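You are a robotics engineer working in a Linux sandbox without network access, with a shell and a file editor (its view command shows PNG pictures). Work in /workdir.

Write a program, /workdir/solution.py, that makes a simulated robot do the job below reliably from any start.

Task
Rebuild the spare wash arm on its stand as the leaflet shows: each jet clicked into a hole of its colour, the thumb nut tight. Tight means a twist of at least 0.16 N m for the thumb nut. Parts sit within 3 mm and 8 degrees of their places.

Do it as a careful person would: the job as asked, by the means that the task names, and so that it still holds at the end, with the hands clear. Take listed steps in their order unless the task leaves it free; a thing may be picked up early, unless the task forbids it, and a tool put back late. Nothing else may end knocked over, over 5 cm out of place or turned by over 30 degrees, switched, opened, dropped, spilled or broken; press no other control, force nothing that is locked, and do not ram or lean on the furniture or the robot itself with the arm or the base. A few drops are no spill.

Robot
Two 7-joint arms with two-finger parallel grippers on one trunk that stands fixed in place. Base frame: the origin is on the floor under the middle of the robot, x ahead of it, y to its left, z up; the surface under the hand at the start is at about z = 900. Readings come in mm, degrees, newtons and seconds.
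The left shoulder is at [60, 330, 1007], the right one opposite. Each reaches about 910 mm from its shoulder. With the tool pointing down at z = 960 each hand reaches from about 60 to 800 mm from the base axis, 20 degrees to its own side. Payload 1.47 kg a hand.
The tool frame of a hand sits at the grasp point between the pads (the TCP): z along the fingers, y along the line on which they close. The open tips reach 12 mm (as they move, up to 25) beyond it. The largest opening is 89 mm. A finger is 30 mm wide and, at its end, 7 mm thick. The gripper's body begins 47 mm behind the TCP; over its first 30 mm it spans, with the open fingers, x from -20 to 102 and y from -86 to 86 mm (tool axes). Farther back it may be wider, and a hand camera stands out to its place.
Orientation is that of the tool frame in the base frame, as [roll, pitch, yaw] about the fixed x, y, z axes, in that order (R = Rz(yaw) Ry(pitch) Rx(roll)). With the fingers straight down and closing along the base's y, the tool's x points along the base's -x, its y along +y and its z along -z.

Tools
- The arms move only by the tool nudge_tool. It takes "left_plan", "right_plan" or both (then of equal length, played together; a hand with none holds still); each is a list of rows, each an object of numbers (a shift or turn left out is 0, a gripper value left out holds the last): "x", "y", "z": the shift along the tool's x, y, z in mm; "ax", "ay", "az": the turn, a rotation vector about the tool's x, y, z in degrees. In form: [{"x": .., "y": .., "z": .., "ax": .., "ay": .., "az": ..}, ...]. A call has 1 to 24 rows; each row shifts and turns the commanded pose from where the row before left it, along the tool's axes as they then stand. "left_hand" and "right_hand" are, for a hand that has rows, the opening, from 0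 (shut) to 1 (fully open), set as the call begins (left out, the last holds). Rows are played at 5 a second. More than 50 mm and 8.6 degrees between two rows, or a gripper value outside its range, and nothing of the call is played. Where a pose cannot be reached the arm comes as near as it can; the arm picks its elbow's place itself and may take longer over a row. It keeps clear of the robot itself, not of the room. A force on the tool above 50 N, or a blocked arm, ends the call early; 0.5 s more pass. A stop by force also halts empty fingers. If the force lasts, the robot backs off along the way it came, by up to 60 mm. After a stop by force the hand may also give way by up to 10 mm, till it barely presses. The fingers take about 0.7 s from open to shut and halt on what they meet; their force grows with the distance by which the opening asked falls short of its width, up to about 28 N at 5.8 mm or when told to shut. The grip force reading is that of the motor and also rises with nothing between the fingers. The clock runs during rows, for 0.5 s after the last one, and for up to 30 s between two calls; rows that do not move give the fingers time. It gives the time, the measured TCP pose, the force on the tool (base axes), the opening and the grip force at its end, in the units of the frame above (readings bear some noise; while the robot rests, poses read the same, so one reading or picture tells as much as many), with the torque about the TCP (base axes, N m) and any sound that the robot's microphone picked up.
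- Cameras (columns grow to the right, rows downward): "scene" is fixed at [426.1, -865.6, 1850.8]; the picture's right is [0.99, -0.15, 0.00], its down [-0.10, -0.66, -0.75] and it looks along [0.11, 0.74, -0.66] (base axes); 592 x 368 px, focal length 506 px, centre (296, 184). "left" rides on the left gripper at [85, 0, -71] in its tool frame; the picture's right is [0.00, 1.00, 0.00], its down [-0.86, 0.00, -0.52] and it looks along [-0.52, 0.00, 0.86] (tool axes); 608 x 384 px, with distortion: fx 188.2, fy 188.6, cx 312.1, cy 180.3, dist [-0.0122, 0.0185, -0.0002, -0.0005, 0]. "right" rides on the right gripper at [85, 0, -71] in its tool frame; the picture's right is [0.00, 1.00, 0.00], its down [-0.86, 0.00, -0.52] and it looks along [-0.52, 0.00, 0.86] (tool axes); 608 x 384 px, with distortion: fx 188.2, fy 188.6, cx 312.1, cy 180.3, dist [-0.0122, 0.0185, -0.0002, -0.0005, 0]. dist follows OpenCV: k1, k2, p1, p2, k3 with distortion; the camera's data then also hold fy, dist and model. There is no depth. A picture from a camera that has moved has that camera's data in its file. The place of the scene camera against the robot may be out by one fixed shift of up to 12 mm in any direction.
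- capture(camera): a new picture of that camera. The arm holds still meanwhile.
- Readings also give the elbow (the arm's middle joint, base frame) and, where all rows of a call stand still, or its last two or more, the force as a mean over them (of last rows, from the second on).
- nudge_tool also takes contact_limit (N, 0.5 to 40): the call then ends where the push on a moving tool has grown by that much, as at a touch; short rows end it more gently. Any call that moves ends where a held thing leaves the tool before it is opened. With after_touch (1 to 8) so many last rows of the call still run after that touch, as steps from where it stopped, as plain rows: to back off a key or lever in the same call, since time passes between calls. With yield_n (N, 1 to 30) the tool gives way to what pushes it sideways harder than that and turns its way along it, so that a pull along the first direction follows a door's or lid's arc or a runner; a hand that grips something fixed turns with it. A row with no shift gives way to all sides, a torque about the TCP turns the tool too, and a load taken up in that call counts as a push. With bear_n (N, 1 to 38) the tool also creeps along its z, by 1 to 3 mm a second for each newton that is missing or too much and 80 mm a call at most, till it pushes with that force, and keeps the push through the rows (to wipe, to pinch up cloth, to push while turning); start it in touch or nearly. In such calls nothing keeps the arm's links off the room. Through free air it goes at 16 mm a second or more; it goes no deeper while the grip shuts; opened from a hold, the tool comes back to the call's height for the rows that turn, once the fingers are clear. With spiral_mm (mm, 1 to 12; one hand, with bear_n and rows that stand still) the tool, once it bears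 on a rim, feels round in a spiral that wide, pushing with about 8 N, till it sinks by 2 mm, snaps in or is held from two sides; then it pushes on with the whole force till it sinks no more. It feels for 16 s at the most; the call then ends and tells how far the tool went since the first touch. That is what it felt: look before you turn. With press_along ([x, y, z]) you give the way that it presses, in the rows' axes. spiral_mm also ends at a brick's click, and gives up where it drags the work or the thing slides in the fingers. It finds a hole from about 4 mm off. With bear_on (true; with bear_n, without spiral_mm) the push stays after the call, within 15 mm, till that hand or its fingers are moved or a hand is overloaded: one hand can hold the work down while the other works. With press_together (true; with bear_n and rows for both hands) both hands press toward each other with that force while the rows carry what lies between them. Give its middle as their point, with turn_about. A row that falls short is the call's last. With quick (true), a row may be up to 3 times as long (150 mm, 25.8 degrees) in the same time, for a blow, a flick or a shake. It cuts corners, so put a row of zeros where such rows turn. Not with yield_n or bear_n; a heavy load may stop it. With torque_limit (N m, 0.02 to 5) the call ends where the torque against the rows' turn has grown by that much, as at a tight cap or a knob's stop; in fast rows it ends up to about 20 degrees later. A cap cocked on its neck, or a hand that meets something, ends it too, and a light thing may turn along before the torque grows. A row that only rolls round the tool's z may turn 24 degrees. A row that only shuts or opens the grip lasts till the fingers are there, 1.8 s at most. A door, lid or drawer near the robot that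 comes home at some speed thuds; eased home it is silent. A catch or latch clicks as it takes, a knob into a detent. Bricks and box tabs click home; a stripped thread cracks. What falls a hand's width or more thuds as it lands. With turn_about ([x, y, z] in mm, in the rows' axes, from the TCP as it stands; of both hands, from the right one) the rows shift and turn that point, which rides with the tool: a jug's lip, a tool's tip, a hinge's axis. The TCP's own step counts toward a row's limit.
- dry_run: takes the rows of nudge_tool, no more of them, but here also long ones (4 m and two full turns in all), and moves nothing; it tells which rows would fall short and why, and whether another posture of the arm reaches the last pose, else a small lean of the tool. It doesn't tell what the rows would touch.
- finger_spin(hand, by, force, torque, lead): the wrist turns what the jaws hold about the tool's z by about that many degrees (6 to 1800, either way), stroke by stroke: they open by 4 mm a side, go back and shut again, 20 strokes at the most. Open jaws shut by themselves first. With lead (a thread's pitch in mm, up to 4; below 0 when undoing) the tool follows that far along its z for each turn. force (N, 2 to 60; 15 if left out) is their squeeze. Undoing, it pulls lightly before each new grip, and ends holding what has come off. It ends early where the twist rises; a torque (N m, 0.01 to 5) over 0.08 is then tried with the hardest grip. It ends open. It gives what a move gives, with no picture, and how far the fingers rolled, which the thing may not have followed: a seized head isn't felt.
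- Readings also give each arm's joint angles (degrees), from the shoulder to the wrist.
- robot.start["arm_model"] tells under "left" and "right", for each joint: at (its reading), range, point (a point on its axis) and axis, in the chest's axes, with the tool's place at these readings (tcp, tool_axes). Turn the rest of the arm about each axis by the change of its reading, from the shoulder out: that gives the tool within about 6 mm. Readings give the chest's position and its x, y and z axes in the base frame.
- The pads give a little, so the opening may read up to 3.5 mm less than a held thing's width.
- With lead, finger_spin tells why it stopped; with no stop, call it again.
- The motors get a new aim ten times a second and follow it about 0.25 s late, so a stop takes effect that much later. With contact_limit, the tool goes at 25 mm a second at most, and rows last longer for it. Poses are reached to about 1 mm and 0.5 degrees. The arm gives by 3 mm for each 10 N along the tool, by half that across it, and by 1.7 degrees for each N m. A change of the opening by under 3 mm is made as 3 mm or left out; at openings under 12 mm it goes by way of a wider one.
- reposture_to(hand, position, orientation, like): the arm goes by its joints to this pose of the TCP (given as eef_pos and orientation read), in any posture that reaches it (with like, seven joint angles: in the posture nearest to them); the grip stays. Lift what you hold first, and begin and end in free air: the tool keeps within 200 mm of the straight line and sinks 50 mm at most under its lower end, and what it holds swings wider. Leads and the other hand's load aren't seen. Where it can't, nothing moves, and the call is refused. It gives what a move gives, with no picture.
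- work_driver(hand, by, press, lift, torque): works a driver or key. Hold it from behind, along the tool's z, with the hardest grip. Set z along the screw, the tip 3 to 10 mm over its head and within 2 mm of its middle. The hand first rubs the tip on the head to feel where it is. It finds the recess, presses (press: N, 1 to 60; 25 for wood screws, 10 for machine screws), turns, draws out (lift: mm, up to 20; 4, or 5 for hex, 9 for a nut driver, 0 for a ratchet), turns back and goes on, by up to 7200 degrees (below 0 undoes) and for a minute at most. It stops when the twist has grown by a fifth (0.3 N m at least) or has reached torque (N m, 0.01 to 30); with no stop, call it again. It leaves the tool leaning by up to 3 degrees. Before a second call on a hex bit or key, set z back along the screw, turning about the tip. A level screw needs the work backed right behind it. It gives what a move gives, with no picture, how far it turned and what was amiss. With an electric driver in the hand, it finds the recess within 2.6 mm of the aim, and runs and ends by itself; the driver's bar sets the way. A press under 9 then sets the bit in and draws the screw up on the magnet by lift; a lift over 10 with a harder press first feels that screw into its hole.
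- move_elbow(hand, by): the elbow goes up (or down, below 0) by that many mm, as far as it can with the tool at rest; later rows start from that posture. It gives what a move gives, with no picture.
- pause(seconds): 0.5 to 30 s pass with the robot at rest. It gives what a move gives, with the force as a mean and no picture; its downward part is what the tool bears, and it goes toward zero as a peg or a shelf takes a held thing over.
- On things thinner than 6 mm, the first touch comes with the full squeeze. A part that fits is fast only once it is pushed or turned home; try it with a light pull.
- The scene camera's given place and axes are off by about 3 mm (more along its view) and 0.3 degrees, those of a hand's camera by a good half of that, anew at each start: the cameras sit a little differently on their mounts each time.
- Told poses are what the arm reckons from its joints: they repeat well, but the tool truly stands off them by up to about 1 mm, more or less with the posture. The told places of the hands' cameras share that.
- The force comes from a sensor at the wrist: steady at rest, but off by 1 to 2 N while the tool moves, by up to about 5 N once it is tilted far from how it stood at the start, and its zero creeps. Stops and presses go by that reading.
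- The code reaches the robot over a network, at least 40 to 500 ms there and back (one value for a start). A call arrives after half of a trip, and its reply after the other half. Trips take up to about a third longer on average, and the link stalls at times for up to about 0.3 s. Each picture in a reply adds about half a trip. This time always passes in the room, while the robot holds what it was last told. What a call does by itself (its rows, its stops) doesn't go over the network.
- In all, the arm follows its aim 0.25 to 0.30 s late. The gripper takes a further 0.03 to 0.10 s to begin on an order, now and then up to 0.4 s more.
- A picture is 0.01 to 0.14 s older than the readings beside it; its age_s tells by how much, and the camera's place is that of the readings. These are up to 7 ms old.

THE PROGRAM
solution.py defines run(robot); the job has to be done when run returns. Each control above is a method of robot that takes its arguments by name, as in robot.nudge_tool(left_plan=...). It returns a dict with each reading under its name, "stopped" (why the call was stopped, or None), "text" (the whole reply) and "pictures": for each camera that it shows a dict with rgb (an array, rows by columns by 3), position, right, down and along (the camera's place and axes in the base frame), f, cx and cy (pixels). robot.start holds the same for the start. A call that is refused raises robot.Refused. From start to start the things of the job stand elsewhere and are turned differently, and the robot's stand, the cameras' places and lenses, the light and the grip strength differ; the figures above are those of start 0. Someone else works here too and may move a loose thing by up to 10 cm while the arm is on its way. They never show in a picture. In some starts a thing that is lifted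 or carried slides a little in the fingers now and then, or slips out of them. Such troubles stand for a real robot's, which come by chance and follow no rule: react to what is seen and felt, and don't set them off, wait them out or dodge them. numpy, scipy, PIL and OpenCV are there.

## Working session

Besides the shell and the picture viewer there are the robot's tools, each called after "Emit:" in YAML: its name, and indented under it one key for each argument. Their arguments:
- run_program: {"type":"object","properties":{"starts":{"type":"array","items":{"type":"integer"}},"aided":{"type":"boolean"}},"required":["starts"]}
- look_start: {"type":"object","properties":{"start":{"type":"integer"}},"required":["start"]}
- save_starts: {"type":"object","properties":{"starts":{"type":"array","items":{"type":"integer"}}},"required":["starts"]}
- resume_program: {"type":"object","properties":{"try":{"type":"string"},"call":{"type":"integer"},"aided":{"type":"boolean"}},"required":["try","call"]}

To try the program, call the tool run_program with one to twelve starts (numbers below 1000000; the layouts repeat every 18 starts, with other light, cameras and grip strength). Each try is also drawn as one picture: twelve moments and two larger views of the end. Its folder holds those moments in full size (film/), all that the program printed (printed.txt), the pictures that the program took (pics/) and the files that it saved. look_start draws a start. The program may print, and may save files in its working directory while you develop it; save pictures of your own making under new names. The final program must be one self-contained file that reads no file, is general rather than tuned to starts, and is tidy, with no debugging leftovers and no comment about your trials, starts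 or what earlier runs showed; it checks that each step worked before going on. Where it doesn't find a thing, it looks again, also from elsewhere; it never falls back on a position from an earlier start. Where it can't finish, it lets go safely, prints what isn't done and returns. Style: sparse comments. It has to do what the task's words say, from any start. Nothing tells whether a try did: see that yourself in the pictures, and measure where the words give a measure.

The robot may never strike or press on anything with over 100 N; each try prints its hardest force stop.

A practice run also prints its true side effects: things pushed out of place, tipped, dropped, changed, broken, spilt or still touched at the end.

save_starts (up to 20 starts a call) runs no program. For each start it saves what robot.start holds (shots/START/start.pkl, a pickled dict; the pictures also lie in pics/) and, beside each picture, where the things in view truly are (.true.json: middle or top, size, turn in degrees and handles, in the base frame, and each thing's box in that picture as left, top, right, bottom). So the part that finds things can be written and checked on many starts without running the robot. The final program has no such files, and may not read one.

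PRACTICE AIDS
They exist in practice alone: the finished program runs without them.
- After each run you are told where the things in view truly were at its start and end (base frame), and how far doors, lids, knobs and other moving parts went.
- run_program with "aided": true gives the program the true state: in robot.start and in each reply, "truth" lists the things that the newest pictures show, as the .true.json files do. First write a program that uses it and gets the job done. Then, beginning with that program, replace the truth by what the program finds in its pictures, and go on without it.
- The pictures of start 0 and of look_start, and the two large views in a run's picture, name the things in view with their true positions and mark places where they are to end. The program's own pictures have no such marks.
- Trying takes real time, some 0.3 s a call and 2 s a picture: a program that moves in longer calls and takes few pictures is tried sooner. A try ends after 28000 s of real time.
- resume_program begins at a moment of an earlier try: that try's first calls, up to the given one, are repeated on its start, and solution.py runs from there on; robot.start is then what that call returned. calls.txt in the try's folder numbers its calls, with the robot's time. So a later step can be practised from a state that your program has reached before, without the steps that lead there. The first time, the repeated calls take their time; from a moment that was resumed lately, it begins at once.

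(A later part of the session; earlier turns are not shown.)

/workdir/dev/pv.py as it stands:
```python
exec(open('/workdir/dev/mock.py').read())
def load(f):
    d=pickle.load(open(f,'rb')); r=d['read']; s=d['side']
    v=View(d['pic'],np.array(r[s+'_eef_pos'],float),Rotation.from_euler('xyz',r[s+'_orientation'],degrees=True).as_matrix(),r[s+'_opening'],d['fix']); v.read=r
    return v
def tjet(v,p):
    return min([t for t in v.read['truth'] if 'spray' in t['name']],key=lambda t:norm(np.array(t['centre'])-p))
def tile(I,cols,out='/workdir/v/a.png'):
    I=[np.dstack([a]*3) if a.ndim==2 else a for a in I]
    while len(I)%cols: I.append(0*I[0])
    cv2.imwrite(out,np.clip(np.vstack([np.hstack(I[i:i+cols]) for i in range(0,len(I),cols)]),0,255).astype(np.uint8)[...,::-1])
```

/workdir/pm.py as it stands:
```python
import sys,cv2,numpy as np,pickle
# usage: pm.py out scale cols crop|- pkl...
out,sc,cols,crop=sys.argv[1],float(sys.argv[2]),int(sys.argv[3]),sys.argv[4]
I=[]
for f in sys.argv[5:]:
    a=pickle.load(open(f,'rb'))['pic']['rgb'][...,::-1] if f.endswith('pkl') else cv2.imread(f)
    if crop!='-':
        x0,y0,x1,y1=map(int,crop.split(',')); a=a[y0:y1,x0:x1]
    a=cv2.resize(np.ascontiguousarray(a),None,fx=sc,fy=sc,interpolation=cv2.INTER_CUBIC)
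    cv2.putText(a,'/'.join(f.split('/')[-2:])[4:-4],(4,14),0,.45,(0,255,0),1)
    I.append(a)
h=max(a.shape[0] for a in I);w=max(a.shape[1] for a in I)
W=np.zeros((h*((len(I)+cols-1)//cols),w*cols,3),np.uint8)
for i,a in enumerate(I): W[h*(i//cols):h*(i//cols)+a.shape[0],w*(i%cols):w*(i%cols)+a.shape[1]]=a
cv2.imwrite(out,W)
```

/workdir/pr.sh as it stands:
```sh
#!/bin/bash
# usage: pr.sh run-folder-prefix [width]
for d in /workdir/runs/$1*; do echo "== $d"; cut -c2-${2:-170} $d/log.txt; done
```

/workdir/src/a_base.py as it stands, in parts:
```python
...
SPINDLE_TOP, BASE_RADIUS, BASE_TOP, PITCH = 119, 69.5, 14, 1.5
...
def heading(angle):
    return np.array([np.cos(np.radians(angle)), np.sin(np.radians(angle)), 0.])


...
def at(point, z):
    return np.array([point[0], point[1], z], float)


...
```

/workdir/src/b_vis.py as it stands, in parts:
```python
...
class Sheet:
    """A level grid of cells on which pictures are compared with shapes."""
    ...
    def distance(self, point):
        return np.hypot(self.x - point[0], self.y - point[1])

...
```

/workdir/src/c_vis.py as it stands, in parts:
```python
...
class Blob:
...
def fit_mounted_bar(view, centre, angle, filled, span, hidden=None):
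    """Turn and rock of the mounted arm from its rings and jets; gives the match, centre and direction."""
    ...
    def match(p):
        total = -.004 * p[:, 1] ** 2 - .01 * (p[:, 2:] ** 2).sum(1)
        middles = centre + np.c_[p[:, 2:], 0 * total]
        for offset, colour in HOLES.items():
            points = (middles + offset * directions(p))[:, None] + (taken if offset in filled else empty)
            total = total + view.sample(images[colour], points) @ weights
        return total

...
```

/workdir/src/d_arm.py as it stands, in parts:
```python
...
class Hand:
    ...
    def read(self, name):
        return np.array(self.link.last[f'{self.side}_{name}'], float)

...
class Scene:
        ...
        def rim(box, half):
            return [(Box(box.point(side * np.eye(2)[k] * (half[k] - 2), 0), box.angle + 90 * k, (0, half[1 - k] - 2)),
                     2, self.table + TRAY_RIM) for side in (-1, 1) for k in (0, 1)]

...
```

View /workdir/v/a.png

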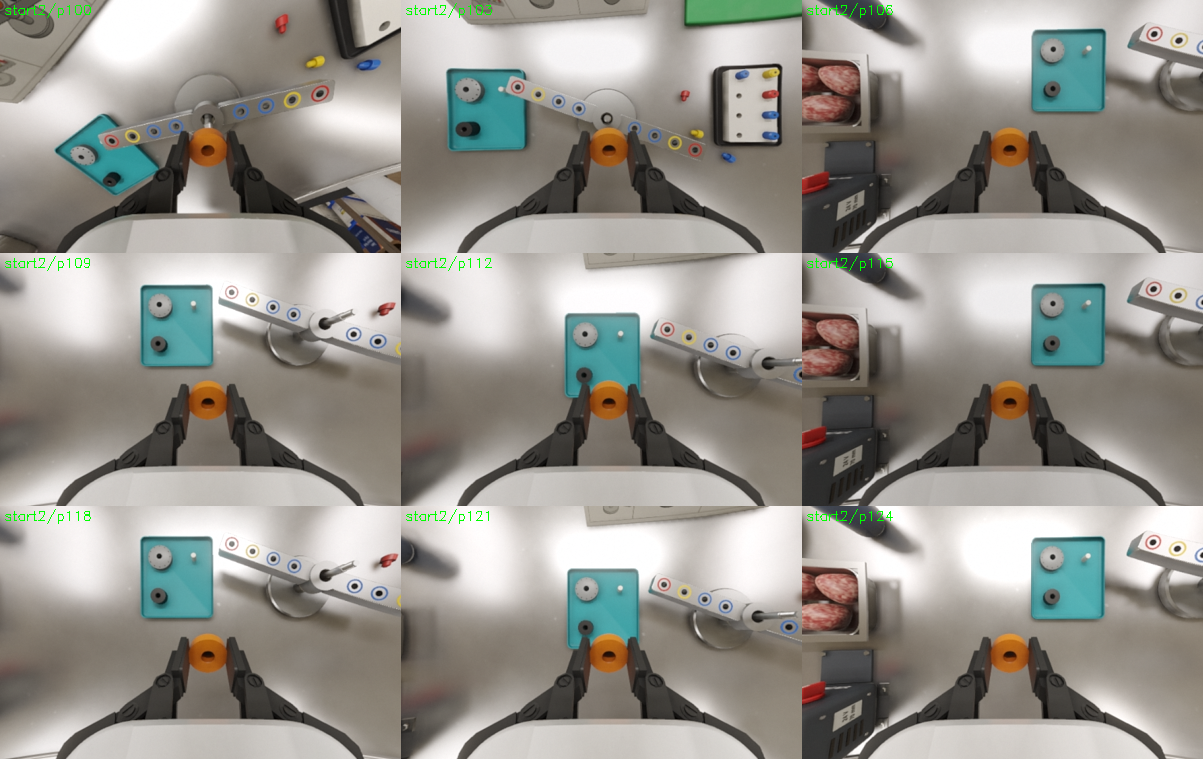

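```bash
cd /workdir; ./pr.sh 016_start5 170 | grep -v "twist\|stroke" | sed -n 1,125p
```

```text
== /workdir/runs/016_start5
29 t65 fix right 899.4 [-0.9 0.8 3.4 -0.1 0.1 -0.1]
42 t93 fix left 899.9 [ 3.2 1.2 1.1 -0. -0.  0. ]
42 t93 jets [bL bR bR bR yL yR rR rL]
42 t93    err hub bush [0.9 1.3]
42 t93    err thumb nut [0.8 0.9]
42 t93    err rinse rose [1.4 1.8]
42 t93    err bearing ring [0.1 0.5]
45 t107    err stand [-1.2 2.2]
45 t107 plan bearing ring -17.24 0 -29.11
49 t113    err bearing ring [0.3 0.4]
57 t126 in hand bearing ring [ 0.1 -0.2 0. ]
57 t126    err bearing ring [0.8 0.1] dz 0.3 tilt 0
59 t130 lowered bearing ring 113.4 [ 0.1 0.1 -0.1]
60 t137    > nudge_tool stopped in row 3 (left hand): it sank and bears again, or is held from two sides; the commanded pose is now the measured []
60 t137 spiral 46.6 [ 2.3 -1.3 46.6]
61 t138 lowered bearing ring 50.3 [0.1 0.3 0.1]
63 t142 plan wash arm -96.76 0 120.0
67 t148    err spare wash [0.6 1.1]
77 t169 in hand wash arm [ 0.2 1.1 -4. ]
77 t169    err spare wash [0.6 1.2] dz 0.8 tilt 0
79 t175 lowered wash arm 52.0 [ 0.  0. -2.2]
81 t179 plan hub bush -3.26 0 -29.11
84 t184    err hub bush [0.2 0.9]
97 t204 in hand hub bush [-0. -0.1 0. ]
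97 t204    err hub bush [0.4 0.3] dz -0.2 tilt 0
100 t210 lowered hub bush 102.7 [ 0.4 -0.2 -0.1]
101 t217    > nudge_tool stopped in row 3 (left hand): it sank and bears again, or is held from two sides; the commanded pose is now the measured []
101 t217 spiral 70.9 [ 0.6 -0.5 70.9]
102 t218 lowered hub bush 70.8 [ 0.6 -0.4 -0.1]
117 t245 bear [32.] [37.] [13.4] [[-6.6 4.1]]
118 t247 bush top -0.31
119 t249 plan rinse rose 34.36 10 -29.11
123 t255    err rinse rose [0.7 1. ]
131 t270 in hand rinse rose [-0.2 0.1 0. ]
131 t270    err rinse rose [-0.  0.9] dz -0.5 tilt 0
135 t277 lowered rinse rose 102.79 [-0.1 -0.1 -0.4]
136 t284    > nudge_tool stopped in row 3 (left hand): it sank and bears again, or is held from two sides; the commanded pose is now the measured []
136 t284 spiral 89.7 [ 2.1 -0.4 89.7]
137 t286 lowered rinse rose 89.69 [-0.2 0.2 0.3]
139 t289 plan thumb nut 5.39 0 -29.11
143 t294    err thumb nut [1.2 0.1]
152 t310 in hand thumb nut [ 0. -0. 0.]
152 t310    err thumb nut [0.7 0. ] dz 0.4 tilt 0
154 t313 lowered thumb nut 117.9 [ 0.4 -0.3 0.1]
155 t320    > nudge_tool stopped in row 3 (left hand): it sank and bears again, or is held from two sides; the commanded pose is now the measured []
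155 t320 spiral 113.8 [ 2.  -1.1 113.8]
156 t321 lowered thumb nut 113.8 [-0.2 -0.2 0.7]
207 t451 bar 6.73 [ 2.4 -2.  0. ] 119.82 -0.12
213 t460 jets [bL bR bR bR yL yR rR rL]
219 t469    err jet [ 0.2 -0.5 -0.7] tilt 82 85
219 t469 unwind right [ 395. -212.6 982. ] [ 33.2 -44.4 -8.9 161. -31.2 38.6 45.7]
221 t476 unwound [ 15.4 -29.5  0.9 124.  0.2 70.7  1.5]
227 t484    err jet [ 0.5 -0.6 -0.7] tilt 83 85
227 t484 unwind right [ 393.5 -211.2 981.3] [ 13.6 -45.4 11.5 162.6 -7.1 34.  28.8]
229 t489 unwound [ 16.4 -29.5  0.3 123.9 -0.3 70.6  1.8]
229 t489 grasp blue [ 543.7 -298.6 925.9] 18 yaw -0.0 lean 30.0 30.0 [-10. -0. 21.]
232 t493 over jet 0.9 [-1.6 0.2 0. ]
232 t493    err jet [-0.9 -0.4 -1.1] tilt 0 0
241 t508 took False [0.1 0.1 0.3] 17.9 [ 0.4 -0.6 -0.4]
245 t513 in hand 0.8 [0.3 0. 0.7] 1.57
245 t513    err jet [ 0.8 -1.9 -0.5] tilt 1 0
245 t513 bar 5.74 [-0.6 -0.7 0. ] 119.82 -0.12
245 t513 hole -95 [639.7 -50.9 973.6] [-0. -0.1 0. ]
253 t527 insert -95 yaw 29.82 seated 7.5 11.47 [-0.2 -0.2 5.7] [ 0.2 0.1 -0.1]
259 t534 bar 5.81 [-0.5 1.  0. ] 119.68 -0.12
259 t534 sits -95 0.96 [ 0. -0. 0.]
259 t534 grasp blue [ 498.5 -299.6 925.9] 18 yaw -0.0 lean 30.0 30.0 [-10. -0. 21.]
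262 t540 over jet 0.91 [-1.2 0.1 0. ]
262 t540    err jet [-0.7 -0.5 -1.1] tilt 0 0
267 t550 took False [-0.1 -0. -0.1] 17.9 [ 0.4 -0.3 -0.1]
271 t556 in hand 0.75 [ 0. -0.1 0.4] 0.66
271 t556    err jet [ 1. -1.2 -1.6] tilt 1 0
271 t556 bar 7.13 [0. 0.3 0. ] 119.74 -0.12
271 t556 hole -55 [619.3 -15. 973.5] [ 0.1 -0.1 0. ]
276 t568 insert -55 yaw 29.68 seated 7.5 10.15 [0.2 0.1 6.8] [ 0.4 -1.5 1.3]
282 t575 bar 7.2 [-0.1 0.1 0. ] 120.24 -0.12
282 t575 sits -55 0.96 [ 0.2 -0.3 0. ]
282 t575 grasp blue [ 632.8 -240.2 925.9] 18 yaw 15.0 lean 30.0 30.0 [-10. -0. 21.]
285 t580 over jet 0.91 [-1.5 -0.5 0. ]
285 t580    err jet [-0.7 -0.7 -1.1] tilt 0 0
288 t586 took False [ 0. -0.1 -0. ] 17.6 [ 0.9 -0.6 -0.2]
294 t595 in hand 0.76 [ 0.5 -0.2 0.9] 1.57
294 t595    err jet [ 0.9 -0.6 1. ] tilt 2 0
294 t595 bar 6.47 [ 0.5 -0.  0. ] 120.24 0.16
294 t595 hole 55 [564.7 80.4 973.6] [-0. 0. 0.]
297 t604 insert 55 yaw 30.24 seated 7.5 12.73 [ 0.8 -0.1 9.4] [ 0.5 -0.4 0.5]
303 t611 bar 6.58 [ 0. -0.4 0. ] 120.3 0.0
303 t611 sits 55 0.96 [-0.1 0.  0. ]
309 t620    err jet [ 0.4 -0.5 -0.5] tilt 83 87
309 t620 unwind right [ 394.7 -212.2 979.5] [ 15.4 -44.8  9.3 162.7 -10.  33.7 30.5]
311 t625 unwound [ 15.7 -29.4  0.7 123.8  0.2 70.7  1.2]
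317 t632    err jet [ 0.4 -0.4 -0.8] tilt 84 87
317 t632 unwind right [ 394.3 -212.7 980.4] [ 14. -45.4 10.6 163.  -7.4 33.4 28.5]
319 t638 unwound [ 16.7 -29.7  0.1 124.2 -0.6 70.3  1.9]
325 t645    err jet [ 0.7 -0.5 -0.7] tilt 84 87
325 t645 unwind right [ 394.2 -211.1 980. ] [ 14.2 -45.2 10.8 162.9 -8.4 33.4 29.7]
327 t650 unwound [ 16.5 -29.6  0.3 124.  -0.5 70.6  2. ]
333 t658    err jet [ 0.5 -0.5 -0.7] tilt 83 87
333 t658 unwind right [ 394.2 -212.8 979.9] [ 14.2 -45.3 10.3 163.  -7.9 33.4 28.8]
335 t663 unwound [ 16.7 -29.7  0.2 124.1 -0.6 70.5  2.2]
341 t670    err jet [ 0.3 -0.6 -0.9] tilt 84 87
341 t670 unwind right [ 393.9 -213.1 980.1] [ 14.4 -45.3 10.2 162.9 -8.1 33.7 29. ]
343 t675 unwound [ 15.7 -29.5  0.8 123.9  0.  70.7  1.2]
349 t683    err jet [ 0.6 -0.5 -0.4] tilt 83 87
349 t683 unwind right [ 394.1 -212.8 979.5] [ 13.6 -45.4 11. 163.1 -7.3 33.3 28.7]
351 t688 unwound [ 16.2 -29.6  0.6 123.9 -0.3 70.6  1.7]
357 t695    err jet [ 0.5 -0.6 -0.9] tilt 84 87
357 t695 unwind right [ 394.2 -213.5 980.8] [ 13.9 -45.4 10.7 162.9 -7.8 33.7 28.8]
359 t700 unwound [ 15.6 -29.3  0.8 123.7  0.2 70.9  1.2]
365 t708    err jet [ 0.5 -0.6 -0.4] tilt 84 87
365 t708 unwind right [ 394.8 -213.5 979.9] [ 13.8 -45.3 10.5 163.  -7.3 33.1 28.1]
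367 t713 unwound [ 15.6 -29.6  1. 124.  -0.2 70.6  1.8]
373 t720    err jet [ 0.5 -0.6 -0.9] tilt 83 87
373 t720 unwind right [ 394.7 -212.8 980.6] [ 13.7 -45.3 10.8 162.8 -7.2 33.4 28.2]
375 t725 unwound [ 15.3 -29.6  1.4 124.  -0.1 70.5  1.6]
381 t733    err jet [ 0.4 -0.4 -0.7] tilt 84 87
381 t733 unwind right [ 393.8 -213.1 979.8] [ 13.4 -45.5 11.2 163.1 -6.9 33.4 28.2]
383 t738 unwound [ 16.2 -29.6  0.6 124.  -0.3 70.5  1.7]
389 t745    err jet [ 0.5 -0.6 -0.7] tilt 84 87
389 t745 unwind right [ 393.8 -211.6 979.6] [ 13.8 -45.3 11.1 163.  -7.5 33.3 29.2]
391 t750 unwound [ 16.8 -29.6  0.2 124.1 -0.6 70.4  2.1]
397 t759    err jet [ 0.6 -0.6 -0.8] tilt 84 87
397 t759 unwind right [ 394.4 -212.3 980.5] [ 14.3 -45.4 10.4 163.  -8.2 33.3 29.1]
399 t764 unwound [ 15.6 -29.7  1.1 124.3 -0.2 70.3  1.7]
```

```bash
cd /workdir; python3 pm.py v/a.png 2 2 150,60,470,300 runs/016_start5/p{216,219,306,309}.pkl; ./pr.sh 016_start7 150 | grep -v "twist\|stroke\|err\|bar \|hole\|over jet" | tail -n 95
```

```text
83 t159 lowered wash arm 51.9 [-0.1 -0.6 -2.1]
85 t162 plan hub bush -2.65 0 -29.12
101 t184 in hand hub bush [-0.3 -0.4 0. ]
103 t189 lowered hub bush 73.3 [-0.8 -0.5 -2.4]
119 t213 bear [30.1] [38.4] [15.2] [[-5.4 2.9]]
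120 t216 bush top 0.28
121 t218 plan rinse rose 35.41 10 -29.12
133 t235 in hand rinse rose [-0.8 -0.1 0. ]
140 t244 lowered rinse rose 90.31 [ 0.8 -1.  0.2]
142 t246 plan thumb nut 7.69 0 -29.12
158 t267 in hand thumb nut [-0.1 -0.2 0. ]
162 t272 lowered thumb nut 117.4 [ 0.5 -0.7 -0.1]
163 t278    > nudge_tool stopped in row 3 (left hand): it sank and bears again, or is held from two sides; the commanded pose is now the measured []
163 t278 spiral 114.01 [ 1.7 -0.7 114. ]
164 t279 lowered thumb nut 114.01 [ 0.8 -0.9 0.4]
225 t406 jets [bR bL bR bR yL yR rL rR]
237 t422 grasp yellow [ 597.6 -175.7 908.9] 18 yaw 75.73 lean -0.0 90.0 [-5. -0. 21.]
244 t434 took False [ 0.1 -0.9 -0.1] 18.1 [-0.3 0. -0.2]
270 t486 unwind right [ 338.9 -470.9 1148.7] [ 26.3 -48. -28.7 121.3 -25.7 92.9 26. ]
272 t491 unwound [ 15.5 -29.8  1. 124.1  0.1 70.4  1.5]
272 t491 grasp blue [ 511.8 -291.8 926.4] 18 yaw -0.0 lean 30.0 30.0 [-10. -0. 21.]
289 t510 took False [-0.5 0.5 -0.2] 18.1 [-0.2 -0.2 0. ]
294 t516 in hand 0.78 [0.2 0.3 0.6] 0.64
302 t527 insert -95 yaw -13.74 seated 7.5 11.9 [ 0.4 -0.2 6.1] [-0.1 0.2 0.6]
308 t533 sits -95 0.96 [ 0.1 -0.1 0. ]
308 t533 unwind right [ 522.7 -45.1 1035.4] [ 4.7 -1.2 34.7 114.7 -30.8 51.1 69.7]
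310 t537 unwound [ 14.3 -29.6  1.8 124.  0.7 70.5  0.7]
310 t537 grasp blue [ 556.9 -296.5 926.4] 18 yaw -0.0 lean 30.0 30.0 [-10. -0. 21.]
318 t547 took False [ 0.  0.1 -0.3] 18.1 [ 0. -0.1 0.2]
324 t554 in hand 0.74 [0.1 0.4 0.6] 1.16
327 t561 insert -55 yaw -13.5 seated 7.5 10.37 [ 0.6 -0.5 7. ] [-0.3 -0.2 1.3]
333 t568 sits -55 0.96 [ 0.1 -0.  0. ]
333 t568 unwind right [ 531.9  -6.1 1035.3] [ 14.8  5.9 29.4 107. -35.8 55.3 74.5]
335 t572 unwound [ 15.3 -29.8  1. 124.3  0.4 70.3  1.1]
335 t572 grasp blue [ 652.8 -249.6 926.4] 18 yaw 15.0 lean 30.0 30.0 [-10. -0. 21.]
344 t584 took False [0.5 0.2 0.1] 17.8 [ 0. -0.3 -0.1]
350 t594 in hand 0.77 [0.1 0.4 0.5] 1.21
358 t605 insert 55 yaw -12.88 seated 7.5 11.02 [0.3 0.3 7.7] [ 0. -0.5 0.7]
364 t612 sits 55 0.96 [-0.1 -0.7 0. ]
374 t626 grasp blue [ 579.9 -211.7 914.1] 18 yaw 81.08 lean 7.8 -105.0 [-11.3  0.  21.8]
380 t637 took False [-0.2 0.4 0.5] 17.8 [-1.3 -1.7 2.4]
393 t659 grasp blue [393.3  3.5 908.9] 18 yaw -15.05 lean -10.0 80.0 [-5. -0. 20.2]
401 t670 took False [ 0.2 -0.1 -0.3] 17.8 [-0.1 -0.3 0. ]
405 t676 in hand 0.88 [-0.2 0.6 -0.3] -0.98
409 t686 insert 95 yaw -12.88 seated 10.42 15.78 [ 0.7 -0.2 10. ] [-0.1 -0.3 0.8]
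410 t687 insert 95 yaw -12.88 seated 10.42 15.18 [ 0.9 -0.3 9.4] [0.1 0. 0.8]
414 t692 in hand 0.88 [ 0.2 0.1 -0.1] 0.41
422 t706 insert 95 yaw -13.22 seated 10.61 15.63 [0.4 0.5 9.8] [ 0. -0.3 0.8]
423 t708 insert 95 yaw -13.22 seated 10.61 14.63 [-0.1 0.1 8.8] [0. 0.1 1. ]
429 t714 sits 95 0.94 [-0.6 -0.3 0. ]
442 t733    > nudge_tool  [heard: snap]
442 t733 bear [25.6] [30.] [10.7] [[-3. -5.2]]
443 t736 pressed [-95] 1 6.5
456 t753    > nudge_tool  [heard: snap]
456 t753 bear [27.2] [30.] [7.] [[-3.9 -6.7]]
457 t755 pressed [-55] 1 3.5
470 t779    > nudge_tool  [heard: snap]
470 t779 bear [27.6] [30.] [7.9] [[-2.4 1.4]]
471 t781 pressed [55] 1 3.7
486 t801    > nudge_tool  [heard: snap]
486 t801 bear [18.4] [25.] [10.1] [[-0.6 0.8]]
487 t802 pressed [95] 1 6.0
495 t816 grasp yellow [418.4 -87.3 908.9] 18 yaw 29.86 lean -10.0 80.0 [-5.  0. 20.2]
503 t828 took False [-0.1 -0.4 0.1] 17.0 [-0.3 -0.3 0. ]
507 t834 in hand 0.81 [0.3 0.2 0.5] -0.22
515 t848 insert -135 yaw -15.98 seated 11.21 18.35 [ 0.  0.2 10.1] [-0.1 0.1 0.2]
516 t850 insert -135 yaw -15.98 seated 11.21 14.55 [0.6 0.5 6.3] [-0.3 -0.1 1.8]
522 t856 sits -135 0.9 [0.4 0.4 0. ]
522 t856 unwind right [ 451.7 -65.3 1019.3] [ 28.1 -7.3 32.1 141.7 -90.5 70.5 135.1]
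524 t861 unwound [ 15.5 -29.8  0.9 124.2  0.1 70.4  1.4]
524 t861 grasp yellow [ 647.8 -305.6 926.4] 18 yaw -0.0 lean 30.0 30.0 [-10. -0. 21.]
530 t870 took False [ 0. -0.3 -0.2] 18.1 [ 0. -0.3 0.2]
536 t879 in hand 0.81 [-0.1 0.6 0.6] 0.8
544 t892 insert 135 yaw -0.22 seated 7.5 11.19 [-0.7 -0.  2.9] [ 0.1 -0.4 0.9]
550 t898 sits 135 0.96 [-0.3 -0.3 0. ]
570 t928    > nudge_tool  [heard: snap]
571 t929    > nudge_tool  [heard: snap]
571 t929 bear [26.3 25.3] [24.2 25.8] [5.6 5.6] [[-6.5 -3.5] [-5.2 1.9]]
572 t931 pressed [-135 135] 2 1.2
582 t945 grasp red [ 471.8 -242.7 906.4] 18 yaw 3.19 lean -22.88 150.0 [11.2 -0. 20.2]
594 t960 took False [0.1 0.2 0.7] 18.1 [ 0. -0.2 0. ]
605 t978 grasp red [385.5 -46.5 908.9] 18 yaw 62.05 lean -10.0 80.0 [-5.  0. 20.2]
620 t996 took False [ 0.2 -0.1 -0.2] 18.1 [-0.1 -0.4 -0.1]
624 t1002 in hand 0.86 [-0.5 -0.3 -0.1] -0.1
632 t1015 insert -175 yaw 59.24 seated 10.12 23.66 [-0.3 -0.7 13. ] [-0.6 -1.1 0.2]
633 t1017 insert -175 yaw 59.24 seated 10.12 22.06 [ 0.1 -0.9 11.4] [-0.3 -1.7 2. ]
637 t1021 in hand 0.88 [-0.3 -0.2 0.1] -0.07
643 t1033 insert -175 yaw 59.42 seated 9.82 14.63 [-0.4 -0.6 3.9] [-0.2 0.  0.5]
649 t1039 sits -175 0.83 [0.5 1.4 0. ]
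649 t1039 grasp red [ 601.5 -300.8 926.4] 18 yaw -0.0 lean 30.0 30.0 [-10. -0. 21.]
657 t1051 took False [ 0.1 -0.2 -0.2] 18.1 [ 0.4 -0.5 0.8]
663 t1060 in hand 0.8 [ 0.4 -0.  0.3] 1.06
666 t1067 insert 175 yaw 29.5 seated 7.5 11.57 [ 0.4 -0.2 0.9] [ 0. -0.4 1.3]
672 t1074 sits 175 0.96 [-1.4 -0.5 0. ]
885 t1390 END
```

View /workdir/v/a.png

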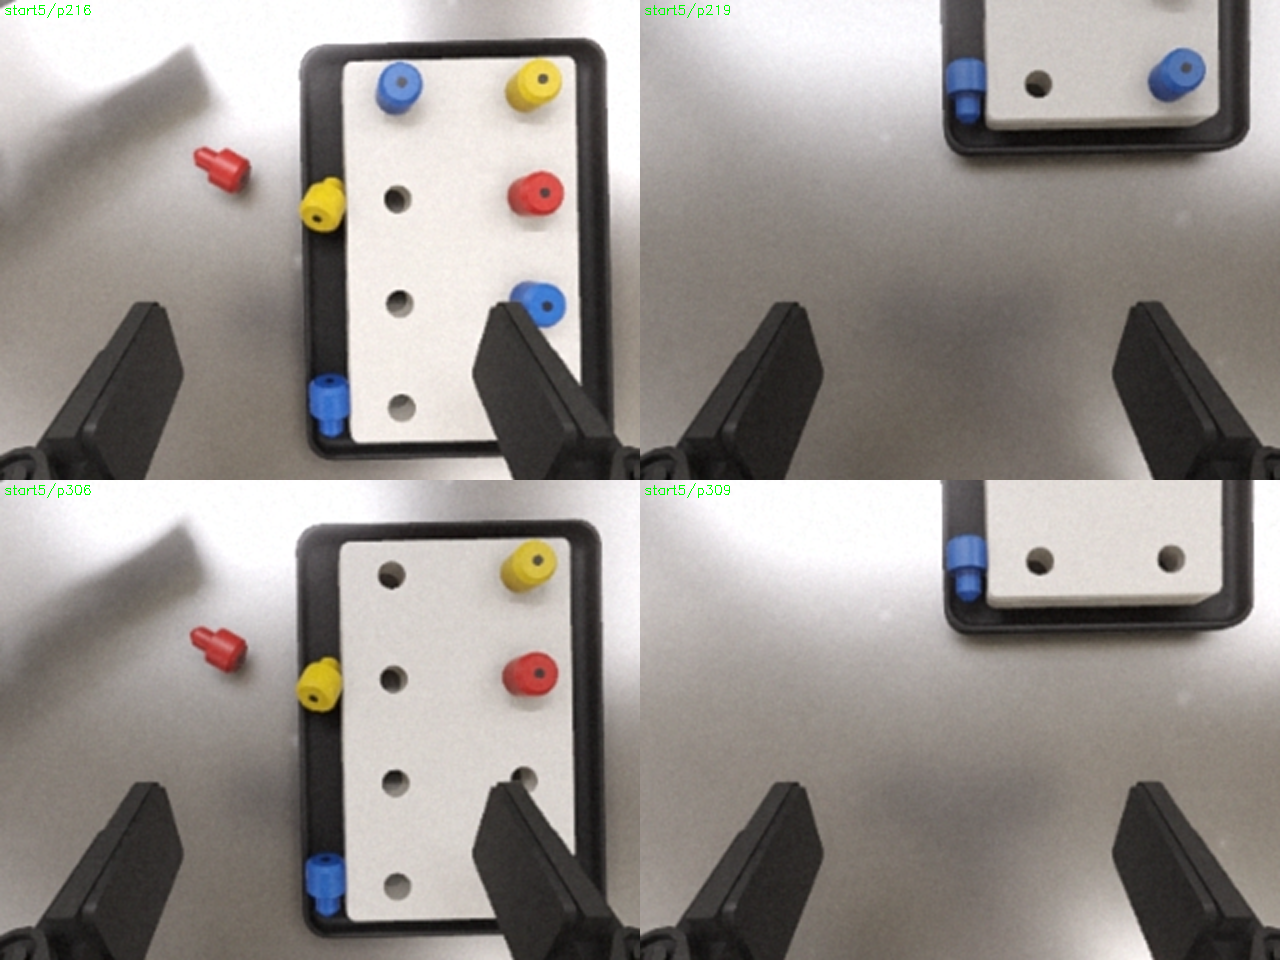

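```bash
cd /workdir; ./pr.sh 016_start7 150 | awk '$1>=666 && $1<730'; for s in 0 1 4; do ./pr.sh 016_start$s 130 | grep -E "LOST|SLIP|REFUSED|fell short|drag|spiral|>|pressed|in hand [a-z]|err stand|missed" | grep -v "heard: snap\|it sank"; done
```

```text
666 t1067 insert 175 yaw 29.5 seated 7.5 11.57 [ 0.4 -0.2 0.9] [ 0. -0.4 1.3]
672 t1074 bar 2.35 [ 2.2 -0.3 0. ] 74.76 0.64
672 t1074 sits 175 0.96 [-1.4 -0.5 0. ]
677 t1081 bar 2.66 [-1. -0.1 0. ] 76.1 0.88
680 t1086 bar 2.84 [0.4 1.4 0. ] 72.9 -0.52
684 t1092 bar 5.2 [-2. -0.4 0. ] 74.16 -1.04
687 t1096 bar 2.71 [-0.6 -1.  0. ] 76.36 0.52
690 t1100 bar 2.78 [1.4 1.7 0. ] 73.16 -0.12
694 t1106 bar 5.26 [-0.6 -0.7 0. ] 74.04 -1.16
697 t1109 bar 2.69 [-0.4 -0.7 0. ] 76.18 0.44
700 t1113 bar 2.8 [1. 1.4 0. ] 73.3 0.12
704 t1120 bar 5.27 [-0.7 -0.9 0. ] 74.14 -0.88
707 t1123 bar 2.7 [-0.9 -0.6 0. ] 76.84 0.8
710 t1128 bar 2.58 [1.5 0.5 0. ] 74.18 -1.2
714 t1134 bar 5.26 [-0.9 0.1 0. ] 74.18 -1.0
717 t1137 bar 2.7 [-0.5 -0.6 0. ] 76.5 0.52
720 t1142 bar 2.77 [0.7 2. 0. ] 72.88 0.08
724 t1149 bar 5.26 [-0.1 -1.4 0. ] 74.1 -0.92
727 t1152 bar 2.69 [-0.6 -0.4 0. ] 76.86 0.8
45 t86    err stand [-1.5 0.8]
59 t101 in hand bearing ring [-0.1 -0.5 0. ]
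67 t121 spiral 46.3 [ 1.2 -0.1 46.3]
84 t144 in hand wash arm [0. 0.1 0. ]
106 t171 in hand hub bush [-0.3 -0.4 0. ]
141 t220 in hand rinse rose [-0. -0.2 0. ]
149 t230 spiral 89.99 [ 1.2 -0.5 90. ]
169 t252 in hand thumb nut [ 0.1 -0.7 0. ]
176 t264 spiral 113.8 [ 2.4 -0.7 113.8]
399 t584 pressed [-95] 1 6.45
411 t599 pressed [-55] 1 3.15
424 t619 pressed [55] 1 3.8
436 t634 pressed [95] 1 5.5
551 t781 pressed [-135 135] 2 1.88
562 t796 drag red [ 636.1 -133.9 909.2] 75
674 t941 pressed [-175 175] 2 1.78
45 t88    err stand [-0.3 0.8]
62 t108 in hand bearing ring [-0.3 -0.3 0. ]
89 t147 in hand wash arm [-0.2 0.9 0. ]
110 t177 in hand hub bush [ 0.6 -0.9 0. ]
118 t190 spiral 74.11 [ 0.5 -0.9 74.1]
136 t218    > nudge_tool stopped in row 7 (left hand): the held thing left the tool; the commanded pose is now the measured one [
153 t241 in hand rinse rose [-0.2 0.2 0. ]
178 t284 in hand thumb nut [-0.2 -0.2 0. ]
381 t655 pressed [-95] 1 6.33
394 t674 pressed [-55] 1 3.33
408 t698 pressed [55] 1 3.4
419 t712 pressed [95] 1 5.7
514 t843 pressed [-135 135] 2 1.12
527 t862 drag red [487.1 -90.7 904.1] 90
653 t1042    > nudge_tool stopped in row 4 (right hand): the arm was blocked; the commanded pose is now the measured one [heard: 
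654 t1044 pressed [-175 175] 2 0.52
45 t97    err stand [-1.8 1.4]
61 t119 in hand bearing ring [ 0.2 -0.5 0. ]
65 t132 spiral 46.72 [ 2.8 -0.7 46.7]
80 t155 in hand wash arm [ 0.1 -1.  0. ]
100 t186 in hand hub bush [ 0. -0.4 0. ]
137 t245 in hand rinse rose [-0.5 0.  0. ]
145 t258 spiral 89.7 [ 1.4 -0.4 89.7]
159 t279 in hand thumb nut [-0.4 0.3 0. ]
163 t290 spiral 113.7 [ 2.1 -0.3 113.7]
413 t726 pressed [-95] 1 5.5
424 t742 pressed [-55] 1 3.2
440 t771 pressed [55] 1 4.0
455 t794 pressed [95] 1 6.7
598 t1029 pressed [-135 135] 2 1.15
711 t1227 pressed [-175 175] 2 1.15
```

```bash
cd /workdir; python3 pm.py v/a.png 1 2 - runs/016_start7/p{672,677,680,684}.pkl
```

```text
(no output)
```

View /workdir/v/a.png

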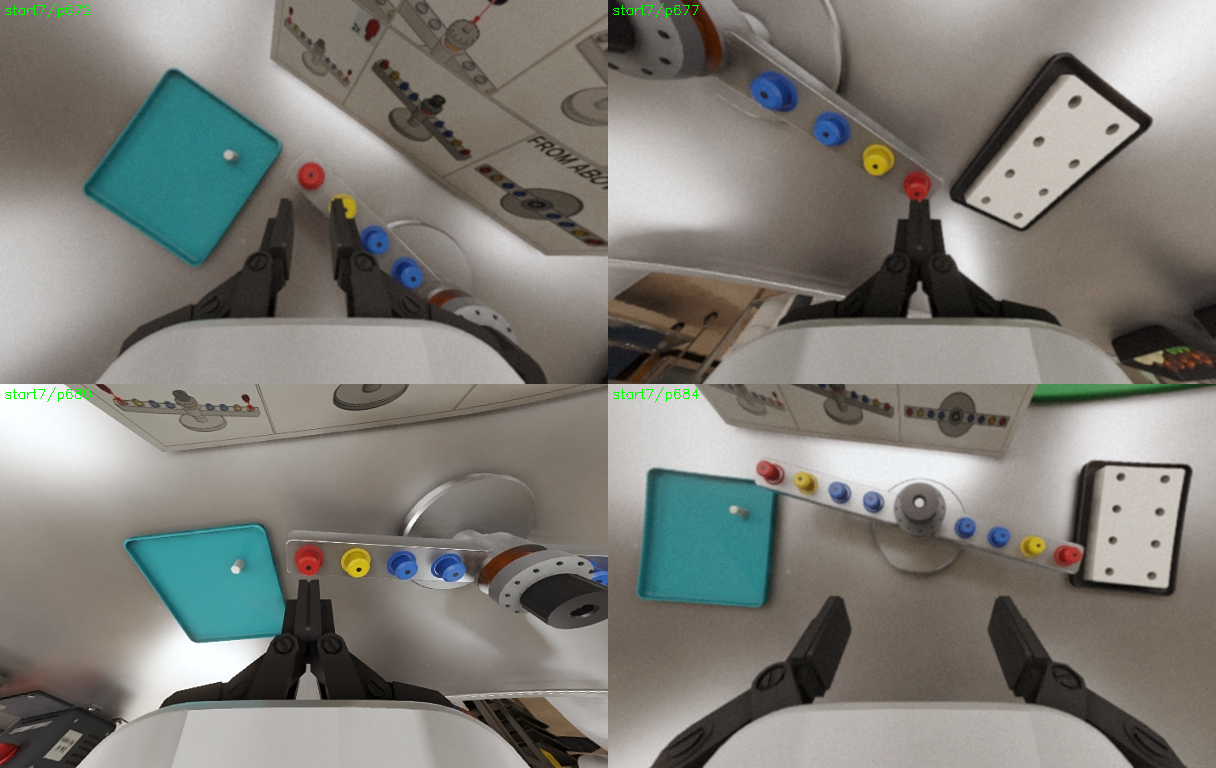

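```bash
cd /workdir; cat dev/mock.py | head -40; cat > dev/t_stand.py <<'E'
exec(open('/workdir/dev/pv.py').read())
import glob,re
for d in sorted(glob.glob('/workdir/runs/016_start*')):
    for l in open(d+'/log.txt'):
        m=re.match(r'#(\d+) t\d+ in hand (bearing ring|wash arm|hub bush|rinse rose|thumb nut)',l)
        if not m: continue
        v=load(f'{d}/p{int(m[1]):03d}.pkl')
        T={t['name']:t for t in v.read['truth']}
        if 'spindle stand' not in T: continue
        st=at(T['spindle stand']['centre'],900)
        sh=Sheet(st,200,1.5)
        r=sh.rim(v,914,BASE_RADIUS); dist=sh.distance(st)
        out=f"{d[-6:]} {m[2]:13s} here {r[dist<6].max():.2f} else max {r[(dist>12)&(dist<110)].max():.2f} p90 {np.percentile(cv2.dilate(r,np.ones((7,7),np.uint8))[(dist>12)&(dist<110)],95):.2f}"
        if m[2] not in('bearing ring','wash arm'):
            b=T['spare wash arm']; a=b['turn']%180 if 'turn' in b else None
            if a is None: print(b); break
            c=at(b['centre'],974)
            rng=np.random.default_rng(0)
            neg=[fit_mounted_bar(v,c+heading(rng.uniform(0,360))*rng.uniform(10,100),a,(),12)[0] for _ in range(25)]
            out+=f" bar {fit_mounted_bar(v,c,a,(),12)[0]:.1f} neg {np.sort(neg)[-3:].round(1)}"
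        print(out)
E
python3 dev/t_stand.py
```

```text
import sys,glob,pickle,time,types
SRC=''.join(open('/workdir/src/'+f).read() for f in sorted(__import__('os').listdir('/workdir/src')) if f[0] in 'abcdef' and f.endswith('.py'))
exec(SRC+open('/workdir/src/z_dev.py').read()); note=lambda *a: print(*[_f(x) for x in a])
class Fake:
    class Refused(Exception): pass
    def __init__(s):
        s.start=pickle.load(open('/workdir/shots/0/start.pkl','rb'))
        s.ch={k:Chain(s.start,k) for k in('left','right')}
        s.q={k:np.array(s.start[k+'_joint angles'],float) for k in s.ch}; s.op={'left':89,'right':89}
        s.p={k:s.ch[k].forward(s.q[k])[:2] for k in s.ch}
    def reply(s):
        o=dict(stopped=None,text='',t=0)
        for k in s.ch:
            o[k+'_eef_pos']=s.p[k][0]; o[k+'_orientation']=Rotation.from_matrix(s.p[k][1]).as_euler('xyz',degrees=True); o[k+'_joint angles']=s.q[k]; o[k+'_opening']=s.op[k]
        return o
    def nudge_tool(s,**a):
        for k in s.ch:
            if k+'_hand' in a: s.op[k]=89*a[k+'_hand']
            for r in a.get(k+'_plan',[]):
                p,R=s.p[k]; g=lambda n:np.array([r.get(x,0.) for x in n])
                s.p[k]=(p+R@g('xyz'),R@turn(g(('ax','ay','az'))))
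                q=s.ch[k].solve(s.q[k],*s.p[k])[0]
                if q is None: print('MOCK IK FAIL',k,s.p[k][0],s.q[k])
                else: s.q[k]=q
        return s.reply()
    def reposture_to(s,hand,position,orientation,like):
        p,R=np.array(position),Rotation.from_euler('xyz',orientation,degrees=True).as_matrix()
        s.q[hand]=s.ch[hand].solve(np.array(like,float),p,R)[0]; s.p[hand]=(p,R); return s.reply()
def things(folder):
    T={}
    for f in sorted(glob.glob(folder+'/*.pkl'))[:4 if 'p0' in sorted(glob.glob(folder+'/*.pkl'))[0] else 99]:
        for t in pickle.load(open(f,'rb'))['read']['truth']: T[t['name'] if t['name']!='spray jet' else tuple(t['centre'])]=t
    return T
def setup(cls,T):
    job=cls(Fake()); sc=job.scene
    sc.stand=at(T['spindle stand']['centre'],900); a=T['spare wash arm']; sc.bar=Box(a['centre'],a['yaw'],BAR_HALF)
    t=T['jet tray']; sc.block=Box(t['centre'],t['yaw']+90,BLOCK_HALF); t=T['hub parts tray']; sc.parts_tray=Box(t['centre'],t['yaw']+90,PARTS_TRAY_HALF)
    for p in (RING,BUSH,ROSE,NUT): sc.parts[p]=at(T[p.name]['centre'],T[p.name]['foot_top_z'][1])
    for h in (job.right,job.left): job.travel(h,*h.rest)
    return job
start0 bearing ring  here 0.65 else max 0.34 p90 0.19
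start0 wash arm      here 0.39 else max 0.36 p90 0.23
{'name': 'spare wash arm', 'centre': [639.0, 106.0, 965.0], 'size': [390.0, 52.0, 26.0], 'yaw': 112.0, 'tilt': 0, 'foot_top_z': [952.0, 978.0]}
start1 bearing ring  here 0.64 else max 0.33 p90 0.19
start1 wash arm      here 0.40 else max 0.28 p90 0.20
{'name': 'spare wash arm', 'centre': [589.0, 96.0, 965.0], 'size': [390.0, 52.0, 26.0], 'yaw': 120.0, 'tilt': 0, 'foot_top_z': [952.0, 978.0]}
start2 bearing ring  here 0.49 else max 0.28 p90 0.18
start2 wash arm      here 0.24 else max 0.20 p90 0.16
{'name': 'spare wash arm', 'centre': [605.0, -40.0, 965.0], 'size': [390.0, 52.0, 26.0], 'yaw': -110.0, 'tilt': 0, 'foot_top_z': [952.0, 978.0]}
start4 bearing ring  here 0.63 else max 0.30 p90 0.18
start4 wash arm      here 0.38 else max 0.29 p90 0.20
{'name': 'spare wash arm', 'centre': [584.0, -11.0, 965.0], 'size': [390.0, 52.0, 26.0], 'yaw': -60.0, 'tilt': 0, 'foot_top_z': [952.0, 978.0]}
start5 bearing ring  here 0.57 else max 0.27 p90 0.16
start5 wash arm      here 0.44 else max 0.32 p90 0.20
{'name': 'spare wash arm', 'centre': [590.0, 33.0, 965.0], 'size': [390.0, 52.0, 26.0], 'yaw': 120.0, 'tilt': 0, 'foot_top_z': [952.0, 978.0]}
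start7 bearing ring  here 0.61 else max 0.32 p90 0.19
start7 wash arm      here 0.39 else max 0.28 p90 0.19
{'name': 'spare wash arm', 'centre': [585.0, 37.0, 965.0], 'size': [390.0, 52.0, 26.0], 'yaw': 120.0, 'tilt': 0, 'foot_top_z': [952.0, 978.0]}
```

```bash
cd /workdir; sed -i "s/a=b\['turn'\]%180 if 'turn' in b else None/a=b['yaw']%180/; s/^        print(out)/        if 'bar' in out: print(out)/" dev/t_stand.py; python3 dev/t_stand.py
```

```text
start0 hub bush      here 0.40 else max 0.24 p90 0.16 bar 5.2 neg [1.  2.  2.2]
start0 rinse rose    here 0.46 else max 0.25 p90 0.21 bar 3.8 neg [0.9 1.1 2. ]
start0 thumb nut     here 0.38 else max 0.24 p90 0.16 bar 5.6 neg [1.  1.7 1.9]
start1 hub bush      here 0.49 else max 0.25 p90 0.15 bar 3.5 neg [0.6 0.8 1.8]
start1 rinse rose    here 0.45 else max 0.28 p90 0.21 bar 3.2 neg [0.6 0.7 1.7]
start1 thumb nut     here 0.45 else max 0.26 p90 0.16 bar 4.9 neg [0.9 1.3 1.6]
start2 hub bush      here 0.30 else max 0.29 p90 0.13 bar 3.2 neg [1.5 1.9 2.1]
start2 rinse rose    here 0.30 else max 0.37 p90 0.21 bar 3.8 neg [2.2 2.4 2.8]
start4 hub bush      here 0.41 else max 0.29 p90 0.18 bar 3.2 neg [0.6 0.7 1.9]
start4 rinse rose    here 0.50 else max 0.29 p90 0.20 bar 3.2 neg [0.6 0.7 1.6]
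start4 thumb nut     here 0.49 else max 0.29 p90 0.17 bar 2.4 neg [0.3 0.4 1.3]
start5 hub bush      here 0.45 else max 0.29 p90 0.14 bar 2.7 neg [0.4 0.4 1.7]
start5 rinse rose    here 0.45 else max 0.24 p90 0.19 bar 3.2 neg [0.6 0.8 1.7]
start5 thumb nut     here 0.43 else max 0.20 p90 0.15 bar 2.5 neg [0.3 0.4 1.4]
start7 hub bush      here 0.55 else max 0.31 p90 0.16 bar 2.7 neg [0.4 0.4 1.5]
start7 rinse rose    here 0.48 else max 0.27 p90 0.20 bar 3.2 neg [0.6 0.7 1.8]
start7 thumb nut     here 0.43 else max 0.26 p90 0.16 bar 2.5 neg [0.3 0.4 1.4]
```

```bash
cd /workdir; ./pr.sh 016_start1 220 | awk '$1>=630'; tail -n 14 runs/016_start1/calls.txt | cut -c1-250;  ./pr.sh 016_start1 160 | awk '$1>=514 && $1<630' | grep -v "err\|bar \|hole"
```

```text
== /workdir/runs/016_start1
633 t1012 bar 2.6 [ 2.6 -0.  0. ] 120.32 -1.72
636 t1016 bar 2.55 [-2.2 2.2 0. ] 118.44 -1.36
646 t1031    > nudge_tool  [heard: snap]
653 t1042    > nudge_tool stopped in row 4 (right hand): the arm was blocked; the commanded pose is now the measured one [heard: snap]
653 t1042 bear [39.4 40.2] [44.4 34.2] [5. 5.1] [[-5.1 -3.8] [-9.7 4.1]]
654 t1044 pressed [-175 175] 2 0.52
658 t1053 END
645 1029.2 s nudge_tool
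646 1030.6 s nudge_tool
647 1032.1 s nudge_tool
648 1033.6 s nudge_tool
649 1035.1 s nudge_tool
650 1036.6 s nudge_tool
651 1038.1 s nudge_tool
652 1039.5 s nudge_tool
653 1041.5 s nudge_tool
654 1044.0 s nudge_tool
655 1045.3 s nudge_tool
656 1047.4 s nudge_tool
657 1048.5 s nudge_tool
658 1052.6 s nudge_tool
514 t843 pressed [-135 135] 2 1.12
527 t862 drag red [487.1 -90.7 904.1] 90
529 t863 over jet 0.74 [ 3.4 -0.6 0. ]
542 t882 grasp red [487.4 -60.9 904.5] 18 yaw -1.37 lean 56.89 -135.0 [-12.5 -0.  21.8]
545 t885 over jet 0.95 [ 0.7 -0.3 0. ]
554 t896 took False [ 0.2 -0.1 -0.3] 17.7 [0.2 1. 0.1]
565 t915 grasp red [391.5 -35.3 910.3] 18 yaw 107.68 lean -0.6 60.0 [-6.3 0. 18.6]
568 t920 over jet 0.89 [0. 0.7 0. ]
572 t926 took False [-0.2 0.1 0.4] 17.7 [-0.9 -0.2 -0.2]
576 t932 in hand 0.92 [0.3 0.6 0.2] 4.09
580 t940 insert -175 yaw -0.66 seated 10.51 19.09 [0.1 0.2 8.4] [0.6 1.5 1.8]
581 t942 insert -175 yaw -0.66 seated 10.51 17.89 [0.8 0.9 7.2] [0.5 1.7 3.1]
587 t950 in hand 0.93 [-0.1 -0.5 -0.3] 3.1
595 t962 insert 175 yaw 29.26 seated 10.42 14.96 [ 0.5 -0.2 4.3] [0.1 0.9 0.3]
601 t968 sits 175 0.7 [4.4 0.9 0. ]
601 t968 grasp red [ 607.9 -196.7 926.5] 18 yaw 15.0 lean 30.0 30.0 [-10. -0. 21.]
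605 t974 over jet 0.89 [-0.9 -0.2 0. ]
609 t979 took False [0.2 0.1 0.1] 17.7 [-0.1 0. -0.2]
613 t984 in hand 0.67 [0.1 0.4 0.2] 2.02
621 t996 insert -175 yaw 29.98 seated 7.5 13.48 [ 0.7 -0.2 2.8] [ 0.6 -1.1 0.8]
627 t1003 sits -175 0.95 [-0.7 1.8 0. ]
```

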